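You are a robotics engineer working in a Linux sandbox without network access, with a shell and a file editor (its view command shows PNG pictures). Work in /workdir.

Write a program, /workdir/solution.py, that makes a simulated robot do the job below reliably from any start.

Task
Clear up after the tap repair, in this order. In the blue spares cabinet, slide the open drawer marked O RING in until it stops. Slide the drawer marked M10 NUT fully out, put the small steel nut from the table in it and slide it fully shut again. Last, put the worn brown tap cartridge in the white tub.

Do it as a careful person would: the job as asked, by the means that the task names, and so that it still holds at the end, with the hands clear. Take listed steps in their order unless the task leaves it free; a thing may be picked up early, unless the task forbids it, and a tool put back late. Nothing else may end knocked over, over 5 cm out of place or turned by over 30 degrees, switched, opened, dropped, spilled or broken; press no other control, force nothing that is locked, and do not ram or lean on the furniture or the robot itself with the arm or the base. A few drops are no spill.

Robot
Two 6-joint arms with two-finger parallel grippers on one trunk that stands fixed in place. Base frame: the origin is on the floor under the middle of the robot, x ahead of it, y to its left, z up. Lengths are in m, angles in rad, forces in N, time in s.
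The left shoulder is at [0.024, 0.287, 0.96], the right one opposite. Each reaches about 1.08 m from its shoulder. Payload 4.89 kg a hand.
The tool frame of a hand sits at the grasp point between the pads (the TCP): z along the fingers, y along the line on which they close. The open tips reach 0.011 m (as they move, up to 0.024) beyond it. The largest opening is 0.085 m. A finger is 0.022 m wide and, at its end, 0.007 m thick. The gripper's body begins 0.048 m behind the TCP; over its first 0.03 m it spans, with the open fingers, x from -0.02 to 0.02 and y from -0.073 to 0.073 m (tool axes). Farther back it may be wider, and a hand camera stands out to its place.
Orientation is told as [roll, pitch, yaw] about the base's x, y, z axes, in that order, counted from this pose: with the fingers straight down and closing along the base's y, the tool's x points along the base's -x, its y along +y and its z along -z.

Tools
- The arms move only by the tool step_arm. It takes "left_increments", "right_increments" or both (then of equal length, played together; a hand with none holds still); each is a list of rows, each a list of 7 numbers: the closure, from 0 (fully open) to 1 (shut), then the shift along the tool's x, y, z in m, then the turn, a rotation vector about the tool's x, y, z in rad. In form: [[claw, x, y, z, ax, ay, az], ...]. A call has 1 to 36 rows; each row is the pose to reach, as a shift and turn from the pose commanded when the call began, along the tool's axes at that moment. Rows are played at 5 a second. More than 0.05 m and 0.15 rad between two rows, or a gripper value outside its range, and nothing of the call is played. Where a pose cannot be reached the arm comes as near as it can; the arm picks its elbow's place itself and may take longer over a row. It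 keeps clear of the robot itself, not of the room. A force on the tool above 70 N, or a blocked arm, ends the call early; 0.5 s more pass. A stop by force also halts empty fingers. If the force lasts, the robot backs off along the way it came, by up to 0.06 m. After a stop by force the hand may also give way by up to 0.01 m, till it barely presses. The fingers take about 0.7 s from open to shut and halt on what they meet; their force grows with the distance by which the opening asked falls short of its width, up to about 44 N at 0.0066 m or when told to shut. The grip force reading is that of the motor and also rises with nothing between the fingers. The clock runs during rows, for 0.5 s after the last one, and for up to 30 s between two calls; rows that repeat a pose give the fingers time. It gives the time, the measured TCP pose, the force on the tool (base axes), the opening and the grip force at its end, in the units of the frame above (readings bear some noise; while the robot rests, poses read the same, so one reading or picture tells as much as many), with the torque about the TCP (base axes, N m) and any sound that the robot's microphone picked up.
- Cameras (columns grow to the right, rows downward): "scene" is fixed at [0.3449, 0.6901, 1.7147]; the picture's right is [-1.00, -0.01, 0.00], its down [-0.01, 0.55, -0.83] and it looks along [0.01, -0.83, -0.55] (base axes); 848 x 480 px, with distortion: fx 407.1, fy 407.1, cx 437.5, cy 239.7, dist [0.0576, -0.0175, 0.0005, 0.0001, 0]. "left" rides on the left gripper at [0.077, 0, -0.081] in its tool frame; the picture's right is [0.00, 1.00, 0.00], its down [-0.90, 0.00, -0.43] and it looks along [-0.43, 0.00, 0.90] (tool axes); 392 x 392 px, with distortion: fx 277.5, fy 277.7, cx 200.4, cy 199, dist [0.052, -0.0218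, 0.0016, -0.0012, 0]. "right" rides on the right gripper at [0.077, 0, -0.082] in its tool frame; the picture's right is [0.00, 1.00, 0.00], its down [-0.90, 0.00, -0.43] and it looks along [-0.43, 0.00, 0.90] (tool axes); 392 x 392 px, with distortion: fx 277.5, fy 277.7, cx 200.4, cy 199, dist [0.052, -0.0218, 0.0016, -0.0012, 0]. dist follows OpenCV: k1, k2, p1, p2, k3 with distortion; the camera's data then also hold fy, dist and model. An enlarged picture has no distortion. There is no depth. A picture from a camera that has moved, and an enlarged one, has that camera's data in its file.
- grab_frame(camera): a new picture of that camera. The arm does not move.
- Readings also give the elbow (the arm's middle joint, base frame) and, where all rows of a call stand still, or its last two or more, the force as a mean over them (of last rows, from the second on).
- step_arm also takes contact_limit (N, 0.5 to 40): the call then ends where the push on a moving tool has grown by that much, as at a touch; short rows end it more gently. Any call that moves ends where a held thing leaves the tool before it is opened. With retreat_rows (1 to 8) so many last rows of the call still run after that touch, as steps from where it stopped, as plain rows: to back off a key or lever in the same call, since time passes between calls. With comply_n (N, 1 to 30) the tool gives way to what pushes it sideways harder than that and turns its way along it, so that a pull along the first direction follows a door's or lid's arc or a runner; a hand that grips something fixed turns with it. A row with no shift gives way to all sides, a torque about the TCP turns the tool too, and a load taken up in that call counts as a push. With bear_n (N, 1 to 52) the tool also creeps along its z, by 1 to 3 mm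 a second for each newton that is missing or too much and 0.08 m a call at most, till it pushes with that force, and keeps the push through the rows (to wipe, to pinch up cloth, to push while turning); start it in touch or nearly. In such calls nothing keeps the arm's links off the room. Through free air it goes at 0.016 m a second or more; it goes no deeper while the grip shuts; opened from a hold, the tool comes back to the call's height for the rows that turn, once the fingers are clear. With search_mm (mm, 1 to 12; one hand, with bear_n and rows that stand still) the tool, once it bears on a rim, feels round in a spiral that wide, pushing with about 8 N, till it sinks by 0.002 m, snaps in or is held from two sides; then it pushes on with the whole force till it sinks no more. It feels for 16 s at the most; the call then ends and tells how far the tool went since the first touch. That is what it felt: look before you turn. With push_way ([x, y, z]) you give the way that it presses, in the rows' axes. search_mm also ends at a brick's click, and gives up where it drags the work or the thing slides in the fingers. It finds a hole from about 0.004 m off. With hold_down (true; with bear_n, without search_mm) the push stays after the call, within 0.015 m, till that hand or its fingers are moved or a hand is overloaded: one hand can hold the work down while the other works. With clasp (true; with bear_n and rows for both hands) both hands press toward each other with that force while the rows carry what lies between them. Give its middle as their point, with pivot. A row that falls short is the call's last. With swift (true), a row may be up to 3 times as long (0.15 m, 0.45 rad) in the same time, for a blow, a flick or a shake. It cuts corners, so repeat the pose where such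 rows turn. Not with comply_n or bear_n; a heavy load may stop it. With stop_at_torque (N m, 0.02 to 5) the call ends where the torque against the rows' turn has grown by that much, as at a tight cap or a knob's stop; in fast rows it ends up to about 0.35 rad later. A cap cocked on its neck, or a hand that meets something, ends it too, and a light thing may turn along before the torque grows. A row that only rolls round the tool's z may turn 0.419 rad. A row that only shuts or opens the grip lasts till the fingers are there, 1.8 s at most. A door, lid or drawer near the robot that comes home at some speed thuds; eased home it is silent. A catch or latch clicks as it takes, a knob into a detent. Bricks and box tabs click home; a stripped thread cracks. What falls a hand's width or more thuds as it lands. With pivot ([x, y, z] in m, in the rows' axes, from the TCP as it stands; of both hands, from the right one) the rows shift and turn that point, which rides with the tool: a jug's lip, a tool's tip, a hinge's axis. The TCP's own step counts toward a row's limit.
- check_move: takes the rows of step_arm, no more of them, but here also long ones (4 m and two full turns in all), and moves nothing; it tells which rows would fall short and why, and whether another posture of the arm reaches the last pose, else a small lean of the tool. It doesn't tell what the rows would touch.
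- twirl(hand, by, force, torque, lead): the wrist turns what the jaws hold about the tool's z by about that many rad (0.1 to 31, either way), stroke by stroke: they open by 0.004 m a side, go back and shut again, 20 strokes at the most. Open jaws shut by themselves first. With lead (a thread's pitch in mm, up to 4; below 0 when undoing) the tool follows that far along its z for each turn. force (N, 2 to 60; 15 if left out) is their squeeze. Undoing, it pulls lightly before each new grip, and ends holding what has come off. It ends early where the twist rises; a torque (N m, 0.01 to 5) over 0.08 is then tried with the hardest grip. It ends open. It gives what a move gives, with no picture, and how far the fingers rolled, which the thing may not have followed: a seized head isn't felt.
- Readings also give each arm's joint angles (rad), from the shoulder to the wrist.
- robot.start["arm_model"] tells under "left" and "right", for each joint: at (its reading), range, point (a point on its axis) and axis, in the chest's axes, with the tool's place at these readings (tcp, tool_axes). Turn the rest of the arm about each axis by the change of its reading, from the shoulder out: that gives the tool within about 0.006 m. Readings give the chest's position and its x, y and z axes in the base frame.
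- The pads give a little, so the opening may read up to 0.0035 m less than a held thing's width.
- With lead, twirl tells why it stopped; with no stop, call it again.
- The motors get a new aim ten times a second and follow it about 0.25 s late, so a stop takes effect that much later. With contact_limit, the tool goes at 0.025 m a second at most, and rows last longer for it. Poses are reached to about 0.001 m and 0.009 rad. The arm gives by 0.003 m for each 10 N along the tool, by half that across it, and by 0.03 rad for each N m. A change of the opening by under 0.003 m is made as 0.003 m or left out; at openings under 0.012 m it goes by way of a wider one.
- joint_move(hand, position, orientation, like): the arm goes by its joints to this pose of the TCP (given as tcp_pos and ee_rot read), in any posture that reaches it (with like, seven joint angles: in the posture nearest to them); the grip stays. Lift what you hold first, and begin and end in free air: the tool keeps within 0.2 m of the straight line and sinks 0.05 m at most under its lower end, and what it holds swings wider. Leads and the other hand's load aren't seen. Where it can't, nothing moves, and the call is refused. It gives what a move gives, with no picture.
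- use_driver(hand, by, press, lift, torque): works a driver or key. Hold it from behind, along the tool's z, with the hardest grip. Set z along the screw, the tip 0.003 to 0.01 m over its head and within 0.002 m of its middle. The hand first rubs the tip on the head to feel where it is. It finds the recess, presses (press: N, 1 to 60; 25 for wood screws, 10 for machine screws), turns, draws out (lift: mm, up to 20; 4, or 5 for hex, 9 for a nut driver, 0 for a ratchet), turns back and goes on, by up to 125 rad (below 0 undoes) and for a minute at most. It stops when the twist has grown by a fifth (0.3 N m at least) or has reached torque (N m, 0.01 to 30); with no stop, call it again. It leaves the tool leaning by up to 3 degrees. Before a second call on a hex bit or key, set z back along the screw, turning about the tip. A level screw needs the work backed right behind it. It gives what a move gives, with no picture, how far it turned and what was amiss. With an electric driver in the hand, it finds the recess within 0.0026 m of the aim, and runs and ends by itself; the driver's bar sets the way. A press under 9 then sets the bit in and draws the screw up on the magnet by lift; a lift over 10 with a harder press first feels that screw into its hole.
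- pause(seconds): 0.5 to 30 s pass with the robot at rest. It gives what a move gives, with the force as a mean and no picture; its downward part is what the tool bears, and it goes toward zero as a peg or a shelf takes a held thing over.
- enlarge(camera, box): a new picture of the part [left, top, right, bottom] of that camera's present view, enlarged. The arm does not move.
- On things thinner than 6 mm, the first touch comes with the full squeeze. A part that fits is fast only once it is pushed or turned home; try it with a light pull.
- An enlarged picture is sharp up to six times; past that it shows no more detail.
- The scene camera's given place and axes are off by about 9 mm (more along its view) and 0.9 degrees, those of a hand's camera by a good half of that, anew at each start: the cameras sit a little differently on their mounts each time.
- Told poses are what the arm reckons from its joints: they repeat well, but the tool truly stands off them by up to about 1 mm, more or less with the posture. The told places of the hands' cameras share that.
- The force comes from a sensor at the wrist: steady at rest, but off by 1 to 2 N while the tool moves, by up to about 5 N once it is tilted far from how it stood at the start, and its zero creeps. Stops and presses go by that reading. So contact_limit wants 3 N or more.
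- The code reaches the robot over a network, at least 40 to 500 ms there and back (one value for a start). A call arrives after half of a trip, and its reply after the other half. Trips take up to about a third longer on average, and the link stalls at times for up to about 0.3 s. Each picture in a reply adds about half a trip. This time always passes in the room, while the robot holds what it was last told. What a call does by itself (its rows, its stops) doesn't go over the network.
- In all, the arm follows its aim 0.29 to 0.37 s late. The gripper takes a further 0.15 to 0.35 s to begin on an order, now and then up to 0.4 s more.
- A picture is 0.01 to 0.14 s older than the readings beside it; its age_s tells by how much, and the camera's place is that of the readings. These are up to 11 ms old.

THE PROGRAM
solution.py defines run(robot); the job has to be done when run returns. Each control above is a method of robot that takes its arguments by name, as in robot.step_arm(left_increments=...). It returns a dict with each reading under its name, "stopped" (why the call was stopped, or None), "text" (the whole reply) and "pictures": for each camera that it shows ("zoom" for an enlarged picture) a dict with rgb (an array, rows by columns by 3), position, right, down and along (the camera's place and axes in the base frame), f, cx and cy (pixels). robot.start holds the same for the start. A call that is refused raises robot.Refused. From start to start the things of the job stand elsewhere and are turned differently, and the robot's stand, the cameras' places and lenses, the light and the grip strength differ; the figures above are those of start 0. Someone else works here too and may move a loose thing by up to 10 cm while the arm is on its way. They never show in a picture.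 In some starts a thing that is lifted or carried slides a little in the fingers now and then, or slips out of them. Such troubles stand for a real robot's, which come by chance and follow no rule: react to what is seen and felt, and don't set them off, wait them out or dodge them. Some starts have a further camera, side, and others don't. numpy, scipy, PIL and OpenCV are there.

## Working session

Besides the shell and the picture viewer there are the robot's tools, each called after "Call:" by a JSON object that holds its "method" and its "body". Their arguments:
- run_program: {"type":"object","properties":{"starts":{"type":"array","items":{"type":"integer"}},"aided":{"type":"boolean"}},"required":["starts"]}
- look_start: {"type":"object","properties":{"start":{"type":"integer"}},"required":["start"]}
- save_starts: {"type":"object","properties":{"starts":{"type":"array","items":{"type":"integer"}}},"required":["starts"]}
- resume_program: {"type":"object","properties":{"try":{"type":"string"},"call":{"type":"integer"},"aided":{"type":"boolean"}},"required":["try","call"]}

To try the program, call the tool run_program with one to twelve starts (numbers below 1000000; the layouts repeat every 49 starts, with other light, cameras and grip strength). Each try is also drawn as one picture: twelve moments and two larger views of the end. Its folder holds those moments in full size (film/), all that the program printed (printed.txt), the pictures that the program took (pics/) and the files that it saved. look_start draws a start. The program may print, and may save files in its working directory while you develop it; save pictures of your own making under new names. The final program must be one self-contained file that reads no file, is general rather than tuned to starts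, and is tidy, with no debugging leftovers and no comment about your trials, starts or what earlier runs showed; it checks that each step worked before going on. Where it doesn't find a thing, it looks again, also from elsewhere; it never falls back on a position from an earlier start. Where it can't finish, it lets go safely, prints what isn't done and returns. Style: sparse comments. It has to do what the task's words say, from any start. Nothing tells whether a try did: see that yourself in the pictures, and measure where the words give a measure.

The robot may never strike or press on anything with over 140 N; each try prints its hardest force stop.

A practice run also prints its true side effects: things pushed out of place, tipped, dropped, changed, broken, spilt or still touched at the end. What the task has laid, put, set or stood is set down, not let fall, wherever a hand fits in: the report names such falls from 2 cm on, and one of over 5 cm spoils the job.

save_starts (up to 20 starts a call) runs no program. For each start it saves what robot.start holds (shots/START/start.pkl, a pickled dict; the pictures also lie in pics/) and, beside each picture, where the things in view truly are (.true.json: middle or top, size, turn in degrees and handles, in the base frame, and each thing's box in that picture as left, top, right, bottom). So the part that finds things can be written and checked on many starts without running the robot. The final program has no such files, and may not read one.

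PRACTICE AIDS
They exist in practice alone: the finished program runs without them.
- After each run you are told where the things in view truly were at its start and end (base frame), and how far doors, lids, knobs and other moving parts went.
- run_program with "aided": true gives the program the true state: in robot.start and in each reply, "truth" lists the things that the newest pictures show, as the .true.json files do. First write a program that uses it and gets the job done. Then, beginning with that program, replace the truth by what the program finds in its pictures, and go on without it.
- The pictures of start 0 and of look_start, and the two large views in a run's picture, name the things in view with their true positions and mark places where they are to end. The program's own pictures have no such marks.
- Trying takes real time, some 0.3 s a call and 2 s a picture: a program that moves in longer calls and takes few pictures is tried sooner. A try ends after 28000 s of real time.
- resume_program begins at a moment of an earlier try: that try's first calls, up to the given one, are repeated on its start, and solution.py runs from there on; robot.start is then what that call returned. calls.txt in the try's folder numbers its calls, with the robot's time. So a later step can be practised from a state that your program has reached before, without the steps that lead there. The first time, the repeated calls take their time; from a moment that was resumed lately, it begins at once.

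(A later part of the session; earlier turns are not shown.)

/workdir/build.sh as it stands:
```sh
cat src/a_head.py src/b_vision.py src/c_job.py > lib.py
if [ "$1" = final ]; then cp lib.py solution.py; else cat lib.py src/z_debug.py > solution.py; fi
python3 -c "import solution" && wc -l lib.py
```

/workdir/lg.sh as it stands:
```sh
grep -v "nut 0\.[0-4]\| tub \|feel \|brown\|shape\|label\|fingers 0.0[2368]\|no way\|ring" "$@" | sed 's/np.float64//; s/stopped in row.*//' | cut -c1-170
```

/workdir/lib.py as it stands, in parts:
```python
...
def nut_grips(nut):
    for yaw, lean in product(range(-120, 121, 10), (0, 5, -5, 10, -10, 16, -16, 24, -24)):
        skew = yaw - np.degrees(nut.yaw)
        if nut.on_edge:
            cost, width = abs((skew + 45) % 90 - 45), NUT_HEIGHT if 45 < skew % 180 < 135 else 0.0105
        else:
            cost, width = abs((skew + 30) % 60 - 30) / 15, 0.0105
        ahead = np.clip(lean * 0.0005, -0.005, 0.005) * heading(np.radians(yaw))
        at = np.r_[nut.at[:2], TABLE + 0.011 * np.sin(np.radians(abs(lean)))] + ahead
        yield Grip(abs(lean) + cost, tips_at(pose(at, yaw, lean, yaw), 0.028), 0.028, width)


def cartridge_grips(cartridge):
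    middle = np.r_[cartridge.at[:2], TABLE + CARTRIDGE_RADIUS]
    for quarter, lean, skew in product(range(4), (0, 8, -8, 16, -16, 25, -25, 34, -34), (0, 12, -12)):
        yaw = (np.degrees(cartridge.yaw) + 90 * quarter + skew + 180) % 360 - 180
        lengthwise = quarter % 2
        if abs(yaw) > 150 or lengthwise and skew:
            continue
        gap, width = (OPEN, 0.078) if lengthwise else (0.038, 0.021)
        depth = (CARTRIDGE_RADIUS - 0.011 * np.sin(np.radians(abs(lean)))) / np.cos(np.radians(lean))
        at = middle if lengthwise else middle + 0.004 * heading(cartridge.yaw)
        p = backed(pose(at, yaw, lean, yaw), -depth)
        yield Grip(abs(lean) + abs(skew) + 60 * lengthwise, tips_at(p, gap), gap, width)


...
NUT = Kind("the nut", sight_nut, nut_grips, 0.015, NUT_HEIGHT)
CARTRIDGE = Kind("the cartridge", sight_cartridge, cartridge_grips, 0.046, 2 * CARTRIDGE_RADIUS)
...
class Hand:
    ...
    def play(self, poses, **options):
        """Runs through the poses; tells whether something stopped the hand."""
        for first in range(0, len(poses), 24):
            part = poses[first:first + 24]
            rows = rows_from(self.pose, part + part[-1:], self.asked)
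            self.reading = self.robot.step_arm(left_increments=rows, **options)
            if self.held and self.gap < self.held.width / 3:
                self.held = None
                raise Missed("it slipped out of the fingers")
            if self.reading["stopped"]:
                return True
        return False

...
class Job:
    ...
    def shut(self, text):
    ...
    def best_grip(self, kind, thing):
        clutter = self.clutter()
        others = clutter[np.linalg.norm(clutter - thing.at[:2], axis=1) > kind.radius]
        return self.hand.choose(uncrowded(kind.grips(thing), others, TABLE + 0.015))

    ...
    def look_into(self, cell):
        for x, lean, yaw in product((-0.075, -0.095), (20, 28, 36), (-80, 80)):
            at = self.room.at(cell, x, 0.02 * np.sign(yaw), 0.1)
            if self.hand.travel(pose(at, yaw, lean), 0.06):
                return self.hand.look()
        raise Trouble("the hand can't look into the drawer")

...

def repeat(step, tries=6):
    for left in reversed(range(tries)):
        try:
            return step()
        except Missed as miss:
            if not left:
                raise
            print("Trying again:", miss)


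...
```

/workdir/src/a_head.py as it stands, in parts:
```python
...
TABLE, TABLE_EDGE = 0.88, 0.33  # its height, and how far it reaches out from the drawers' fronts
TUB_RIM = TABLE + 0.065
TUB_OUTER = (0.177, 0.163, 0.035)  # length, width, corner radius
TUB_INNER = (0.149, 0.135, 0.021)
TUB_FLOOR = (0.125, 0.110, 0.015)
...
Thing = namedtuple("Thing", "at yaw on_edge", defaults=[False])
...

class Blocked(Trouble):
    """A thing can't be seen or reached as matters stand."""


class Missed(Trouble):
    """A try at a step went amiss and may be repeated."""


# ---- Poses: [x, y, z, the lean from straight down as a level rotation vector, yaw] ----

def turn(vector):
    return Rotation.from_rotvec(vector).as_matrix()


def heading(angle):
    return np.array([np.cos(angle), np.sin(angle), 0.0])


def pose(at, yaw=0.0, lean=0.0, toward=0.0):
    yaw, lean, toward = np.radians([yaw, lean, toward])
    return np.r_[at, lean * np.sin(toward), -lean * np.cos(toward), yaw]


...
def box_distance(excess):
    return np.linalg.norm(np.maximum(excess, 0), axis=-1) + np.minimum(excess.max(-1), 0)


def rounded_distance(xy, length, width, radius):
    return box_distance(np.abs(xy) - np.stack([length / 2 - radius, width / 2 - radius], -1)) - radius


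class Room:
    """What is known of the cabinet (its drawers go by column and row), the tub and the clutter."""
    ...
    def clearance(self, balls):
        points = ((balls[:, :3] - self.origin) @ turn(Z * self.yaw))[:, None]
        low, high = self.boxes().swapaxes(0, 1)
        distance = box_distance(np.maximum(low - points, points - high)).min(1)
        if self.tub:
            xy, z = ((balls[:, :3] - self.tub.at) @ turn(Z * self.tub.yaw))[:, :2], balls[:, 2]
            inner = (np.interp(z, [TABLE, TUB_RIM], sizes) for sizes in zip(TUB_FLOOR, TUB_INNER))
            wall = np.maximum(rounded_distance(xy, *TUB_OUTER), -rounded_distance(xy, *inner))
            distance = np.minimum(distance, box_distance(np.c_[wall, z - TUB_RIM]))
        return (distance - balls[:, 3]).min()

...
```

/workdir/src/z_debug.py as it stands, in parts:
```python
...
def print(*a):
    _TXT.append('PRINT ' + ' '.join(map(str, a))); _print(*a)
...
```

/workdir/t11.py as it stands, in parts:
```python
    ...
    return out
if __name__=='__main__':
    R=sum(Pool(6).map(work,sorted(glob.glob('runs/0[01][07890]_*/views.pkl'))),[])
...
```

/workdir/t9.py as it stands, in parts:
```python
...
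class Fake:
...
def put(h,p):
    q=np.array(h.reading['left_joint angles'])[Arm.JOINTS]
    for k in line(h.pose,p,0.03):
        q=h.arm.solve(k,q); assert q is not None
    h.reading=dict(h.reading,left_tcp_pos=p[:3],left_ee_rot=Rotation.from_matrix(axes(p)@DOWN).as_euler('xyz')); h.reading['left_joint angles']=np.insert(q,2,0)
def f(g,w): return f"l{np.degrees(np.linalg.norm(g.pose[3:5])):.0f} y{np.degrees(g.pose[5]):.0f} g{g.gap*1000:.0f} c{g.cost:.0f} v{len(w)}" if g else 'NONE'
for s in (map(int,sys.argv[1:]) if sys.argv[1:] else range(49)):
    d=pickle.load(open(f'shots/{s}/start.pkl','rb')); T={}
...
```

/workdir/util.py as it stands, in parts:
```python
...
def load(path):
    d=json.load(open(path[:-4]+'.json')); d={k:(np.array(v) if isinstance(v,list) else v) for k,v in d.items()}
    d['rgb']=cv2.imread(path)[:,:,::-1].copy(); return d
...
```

View /workdir/v/a.png

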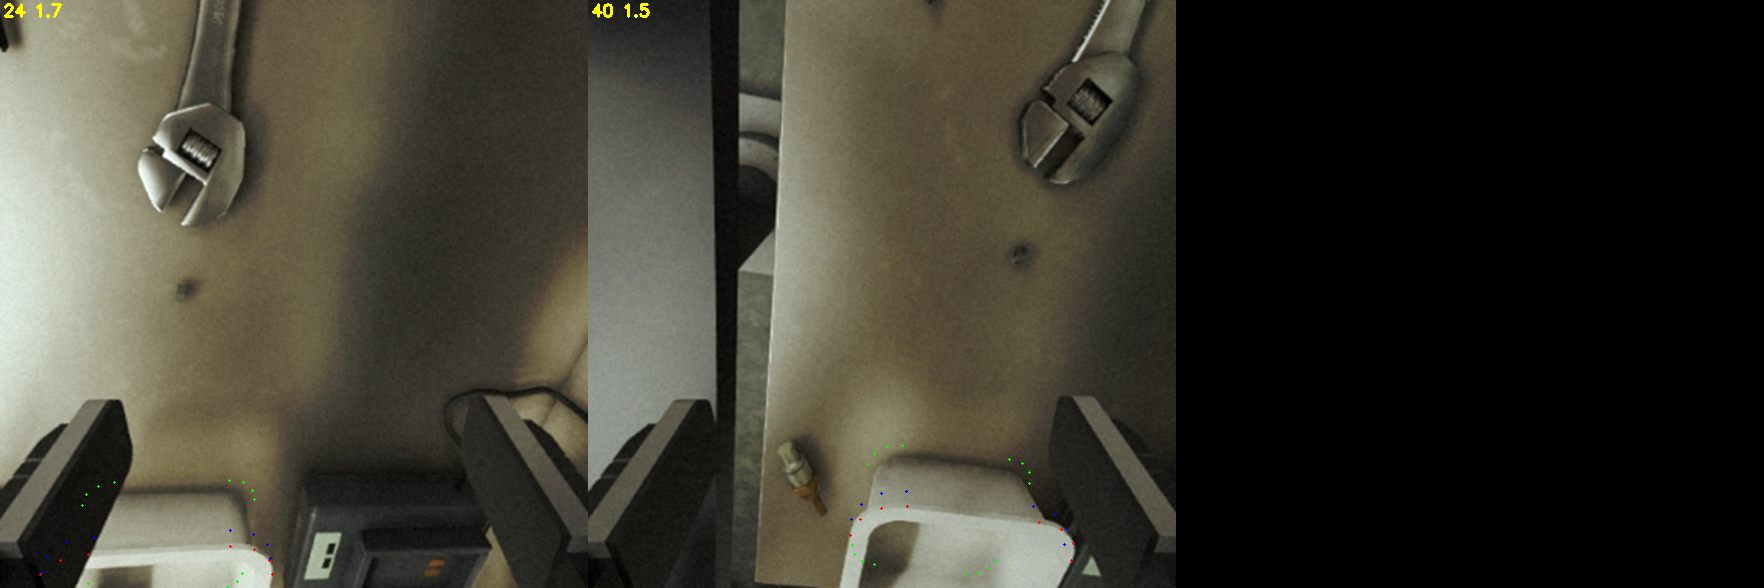

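```bash
cd /workdir; python3 - <<'E'
def rep(a,b,n=1):
    global s
    assert s.count(a)==n,(a,s.count(a)); s=s.replace(a,b)
p='src/a_head.py'; s=open(p).read()
rep('''            inner = (np.interp(z, [TABLE, TUB_RIM], sizes) for sizes in zip(TUB_FLOOR, TUB_INNER))
            wall = np.maximum(rounded_distance(xy, *TUB_OUTER), -rounded_distance(xy, *inner))
            distance = np.minimum(distance, box_distance(np.c_[wall, z - TUB_RIM]))
''','''            inner = rounded_distance(xy, *(np.interp(z, [TABLE, TUB_RIM], s) for s in zip(TUB_FLOOR, TUB_INNER)))
            wall = box_distance(np.c_[np.maximum(inner - 0.008, -inner), z - TUB_RIM])
            rim = box_distance(np.c_[np.maximum(rounded_distance(xy, *TUB_OUTER), -inner),
                                     np.abs(z - TUB_RIM + 0.005) - 0.005])
            distance = np.min([distance, wall, rim], 0)
''')
rep('''class Blocked(Trouble):
    """A thing can't be seen or reached as matters stand."""


class Missed(Trouble):
    """A try at a step went amiss and may be repeated."""
''','''class Missed(Trouble):
    """A try at a step went amiss and may be repeated."""


class Blocked(Missed):
    """A thing can't be seen or reached as matters stand."""
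''')
open(p,'w').write(s)
p='src/c_job.py'; s=open(p).read()
rep('''(0, 5, -5, 10, -10, 16, -16, 24, -24)):''','''(0, 5, -5, 10, -10, 16, -16, 24, -24, 32, -32, 40, -40)):''')
rep('''np.clip(lean * 0.0005, -0.005, 0.005)''','''np.clip(lean * 0.0005, -0.006, 0.006)''')
rep('''(0, 8, -8, 16, -16, 25, -25, 34, -34), (0, 12, -12))''','''(0, 8, -8, 16, -16, 25, -25, 34, -34, 42, -42), (0, 12, -12))''')
rep('''            if self.held and self.gap < self.held.width / 3:
''','''            if self.held and (self.gap < self.held.width / 3 or "left the tool" in str(self.reading["stopped"])):
''')
rep('''def repeat(step, tries=6):''','''def repeat(step, tries=8):''')
open(p,'w').write(s)
E
sh build.sh; cat > t13.py <<'E'
from lib import *
import pickle, sys, time
from multiprocessing import Pool
exec(open('t9.py').read().split("for s in (map")[0])
def one(a):
    seed,kind=a; rng=np.random.default_rng(seed)
    d=pickle.load(open('shots/0/start.pkl','rb'))
    j=Job(Fake(d)); h=j.hand; face=0.561+rng.choice([-.05,0,0,.05]); dy=rng.choice([-.05,0,.05])
    j.room=h.room=Room(np.array([face,0.02+dy,1.241])); j.room.cells=[(0,-1),(0,0)]; j.drawers={'M10 NUT':(0,0)}
    tub=j.room.tub=Thing(np.array([face-rng.uniform(0.16,0.26),dy-rng.uniform(0.06,0.12),TUB_RIM]),rng.uniform(0,np.pi))
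    j.table_views=[(None,np.array([[5.,5.]]))]; put(h,pose([face-0.24,0.08,1.12]))
    K=NUT if kind=='nut' else CARTRIDGE
    while True:
        at=np.array([face-rng.uniform(0.06,0.31),dy+rng.uniform(-0.12,0.15),0.885]); yaw=rng.uniform(-3.14,3.14)
        P=at+np.linspace(-1,1,5)[:,None]*(K.radius-0.015)*heading(yaw)
        dist=rounded_distance(((P-tub.at)@turn(Z*tub.yaw))[:,:2],*TUB_OUTER).min()-(0 if K is NUT else 0.011)
        if -0.008<dist<0.03: break
    t=time.time(); g,w=j.best_grip(K,Thing(at,yaw))
    return kind,dist,face-at[0],at[1]-tub.at[1],(np.degrees(np.linalg.norm(g.pose[3:5])) if g else -1),time.time()-t
if __name__=='__main__':
    R=Pool(2).map(one,[(s,k) for k in ('nut','cart') for s in range(90)])
    for kind in ('nut','cart'):
        for lo,hi in ((-0.008,0),(0,0.008),(0.008,0.016),(0.016,0.03)):
            r=[x for x in R if x[0]==kind and lo<=x[1]<hi]
            print(kind,lo,hi,len(r),'leans',sorted(round(x[4]) for x in r),'| fails out,dy',[(round(float(x[2]),2),round(float(x[3]),2)) for x in r if x[4]<0], f'tmax {max(x[5] for x in r):.1f}')
E
python3 t13.py
```

```text
1018 lib.py
nut -0.008 0 19 leans [-1, -1, -1, -1, -1, -1, -1, -1, -1, -1, -1, -1, -1, -1, -1, -1, -1, 32, 32] | fails out,dy [(0.14, 0.01), (0.18, 0.06), (0.2, 0.09), (0.29, 0.07), (0.24, 0.09), (0.28, -0.01), (0.16, 0.07), (0.08, -0.02), (0.22, 0.1), (0.18, 0.08), (0.17, 0.03), (0.14, 0.02), (0.22, 0.09), (0.17, 0.07), (0.25, 0.08), (0.08, 0.03), (0.16, -0.04)] tmax 0.3
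nut 0 0.008 18 leans [-1, -1, -1, -1, -1, -1, -1, -1, 24, 24, 32, 32, 32, 32, 32, 32, 40, 40] | fails out,dy [(0.15, -0.01), (0.06, 0.01), (0.13, 0.04), (0.14, -0.02), (0.15, -0.0), (0.13, -0.01), (0.07, 0.03), (0.14, 0.06)] tmax 0.4
nut 0.008 0.016 17 leans [-1, -1, -1, -1, -1, -1, 24, 24, 24, 24, 24, 24, 24, 24, 24, 32, 32] | fails out,dy [(0.15, 0.01), (0.07, -0.03), (0.16, 0.04), (0.11, -0.0), (0.11, 0.07), (0.14, 0.04)] tmax 0.3
nut 0.016 0.03 36 leans [-1, -1, -1, -1, 0, 0, 0, 0, 0, 0, 0, 0, 0, 0, 0, 0, 0, 0, 0, 0, 10, 10, 10, 16, 16, 16, 16, 16, 16, 16, 24, 24, 24, 24, 24, 24] | fails out,dy [(0.12, 0.03), (0.09, -0.02), (0.12, -0.01), (0.08, -0.02)] tmax 0.4
cart -0.008 0 10 leans [-1, -1, 0, 0, 8, 25, 25, 25, 34, 34] | fails out,dy [(0.11, 0.08), (0.14, 0.07)] tmax 0.1
cart 0 0.008 20 leans [-1, -1, 0, 0, 0, 0, 0, 8, 8, 16, 16, 16, 16, 16, 25, 25, 25, 25, 25, 42] | fails out,dy [(0.07, 0.06), (0.09, 0.09)] tmax 0.1
cart 0.008 0.016 17 leans [-1, -1, 0, 0, 0, 0, 0, 0, 0, 8, 8, 8, 8, 16, 25, 34, 42] | fails out,dy [(0.08, 0.1), (0.07, 0.0)] tmax 0.2
cart 0.016 0.03 43 leans [-1, 0, 0, 0, 0, 0, 0, 0, 0, 0, 0, 0, 0, 0, 0, 0, 0, 0, 0, 0, 0, 0, 0, 0, 0, 0, 0, 0, 0, 8, 8, 8, 8, 8, 8, 8, 8, 8, 16, 25, 25, 34, 34] | fails out,dy [(0.08, -0.04)] tmax 0.1
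```

```bash
cd /workdir; cat > src/z_resume.py <<'E'
def _run(robot):
    import pickle
    robot.start.update(arm_model=ARM_MODEL)
    job = Job(robot); h = job.hand
    job.room = h.room = Room(np.array([0.5606, 0.069, 1.2414]))
    job.room.cells = [(c, r) for c in range(-2, 4) for r in range(-1, 3)]
    job.room.out = {(0, 0): 0.12}; h.lens = np.array([-0.001, 0.0017, 0.011, -0.0042, -0.0086, 0.0059])
    job.drawers = {"M10 NUT": (0, 0)}
    job.drawer_view = job.look_into((0, 0))
    repeat(job.nut_into_drawer)
    job.shut("M10 NUT")
E
python3 -c "
import pickle,numpy as np
m=pickle.load(open('shots/32/start.pkl','rb'))['arm_model']
def c(x): return {k:c(v) for k,v in x.items()} if isinstance(x,dict) else np.array(x).tolist()
print('ARM_MODEL =',c(m))" > v/am.py; cat lib.py src/z_debug.py v/am.py src/z_resume.py > solution.py; python3 -c "import solution"
```

```text
(no output)
```

Call:
{"method": "resume_program", "body": {"try": "010_start130", "call": 49}}

```text
start 130: the program ran to its end; ended at 178 s after 38 calls; force stops 0; side effects: none; picture: runs/012_start130/film.png
truly, at the start (base frame, m): O ring drawer middle [0.499, 0.2, 1.133], slid to 0.12 (shut 0.0, open 0.12); M10 nut drawer middle [0.619, 0.07, 1.224], slid to 0.0 (shut 0.0, open 0.12); steel nut middle [0.264, 0.137, 0.882], turned -38.0 degrees; worn tap cartridge middle [0.268, -0.022, 0.891], turned 119.0 degrees; food tub middle [0.39, -0.06, 0.912], turned -90.0 degrees; gland nut drawer middle [0.619, -0.06, 1.224], slid to 0.0 (shut 0.0, open 0.12); spray rose drawer middle [0.619, -0.06, 1.315], slid to 0.0 (shut 0.0, open 0.12); drain seal drawer middle [0.619, -0.06, 1.133], slid to 0.0 (shut 0.0, open 0.12); wall plug drawer middle [0.619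, 0.2, 1.406], slid to 0.0 (shut 0.0, open 0.12); table foot drawer middle [0.619, -0.06, 1.406], slid to 0.0 (shut 0.0, open 0.12); 13 A fuse drawer middle [0.619, 0.33, 1.406], slid to 0.0 (shut 0.0, open 0.12); rack clip drawer middle [0.619, 0.07, 1.406], slid to 0.0 (shut 0.0, open 0.12); wash jet drawer middle [0.619, 0.2, 1.315], slid to 0.0 (shut 0.0, open 0.12); table foot middle [0.666, -0.029, 1.397], turned -90.0 degrees; cold cartridge drawer middle [0.619, 0.33, 1.315], slid to 0.0 (shut 0.0, open 0.12); rinse jet drawer middle [0.619, 0.07, 1.315], slid to 0.0 (shut 0.0, open 0.12)
truly, at the end (base frame, m): O ring drawer middle [0.619, 0.2, 1.133], slid to -0.0 (shut 0.0, open 0.12); M10 nut drawer middle [0.619, 0.07, 1.224], slid to -0.0 (shut 0.0, open 0.12); steel nut middle [0.637, 0.07, 1.21], turned 96.0 degrees; worn tap cartridge middle [0.268, -0.022, 0.891], turned 119.0 degrees; food tub middle [0.39, -0.06, 0.912], turned -90.0 degrees; M10 nut middle [0.613, 0.069, 1.207], turned -133.0 degrees; rinse jet drawer middle [0.619, 0.07, 1.315], slid to 0.0 (shut 0.0, open 0.12); M10 nut middle [0.618, 0.102, 1.207], turned -149.0 degrees; fibre washer drawer middle [0.619, 0.07, 1.133], slid to 0.0 (shut 0.0, open 0.12); M10 nut middle [0.665, 0.069, 1.207], turned -47.0 degrees; gland nut drawer middle [0.619, -0.06, 1.224], slid to 0.0 (shut 0.0, open 0.12); M8 nut drawer middle [0.619, 0.2, 1.224], slid to 0.0 (shut 0.0, open 0.12); M10 nut middle [0.665, 0.043, 1.207], turned -120.0 degrees; M10 nut middle [0.665, 0.099, 1.207], turned -38.0 degrees; spray rose drawer middle [0.619, -0.06, 1.315], slid to 0.0 (shut 0.0, open 0.12); wash jet drawer middle [0.619, 0.2, 1.315], slid to 0.0 (shut 0.0, open 0.12)
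truly, parts that move: O ring drawer slides from 0 (shut) to 120 (open) mm: 120 at the start, -0 to 120 on the way, -0 at the end; M10 nut drawer slides from 0 (shut) to 120 (open) mm: 0 at the start, 0 to 120 on the way, -0 at the end; gland nut drawer slides from 0 (shut) to 120 (open) mm: 0 at the start, 0 to 0 on the way, 0 at the end; spray rose drawer slides from 0 (shut) to 120 (open) mm: 0 at the start, 0 to 0 on the way, 0 at the end; drain seal drawer slides from 0 (shut) to 120 (open) mm: 0 at the start, 0 to 0 on the way, 0 at the end; wall plug drawer slides from 0 (shut) to 120 (open) mm: 0 at the start, 0 to 0 on the way, 0 at the end; table foot drawer slides from 0 (shut) to 120 (open) mm: 0 at the start, 0 to 0 on the way, 0 at the end; 13 A fuse drawer slides from 0 (shut) to 120 (open) mm: 0 at the start, 0 to 0 on the way, 0 at the end
```

```bash
cd /workdir; sh lg.sh runs/012_start130/log.txt; sh build.sh
```

```text
  #4 nut 0.77 [0.3894 0.1979] 170 edge
[113] choose [0.3894 0.1979 0.9039] [  0.   0. -10.] gap 0.028 cost 0.3 via 1
  #6 nut 0.76 [0.3888 0.1979] 170 edge
[118] choose [0.3888 0.1979 0.9039] [  0.   0. -10.] gap 0.028 cost 10.3 via 1
[129] descend -0.2
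[132] fingers 0.000 -> 0.012
[134] choose [0.5111 0.069  1.2379] [  0. -18.   0.] gap 0.02 cost 16.0 via 3
[152] descend 0.5
  #7 changed 268 mm2
[159] == nut_into_drawer None out {(0, 0): 0.12}
[178] == shut None out {}
1018 lib.py
```

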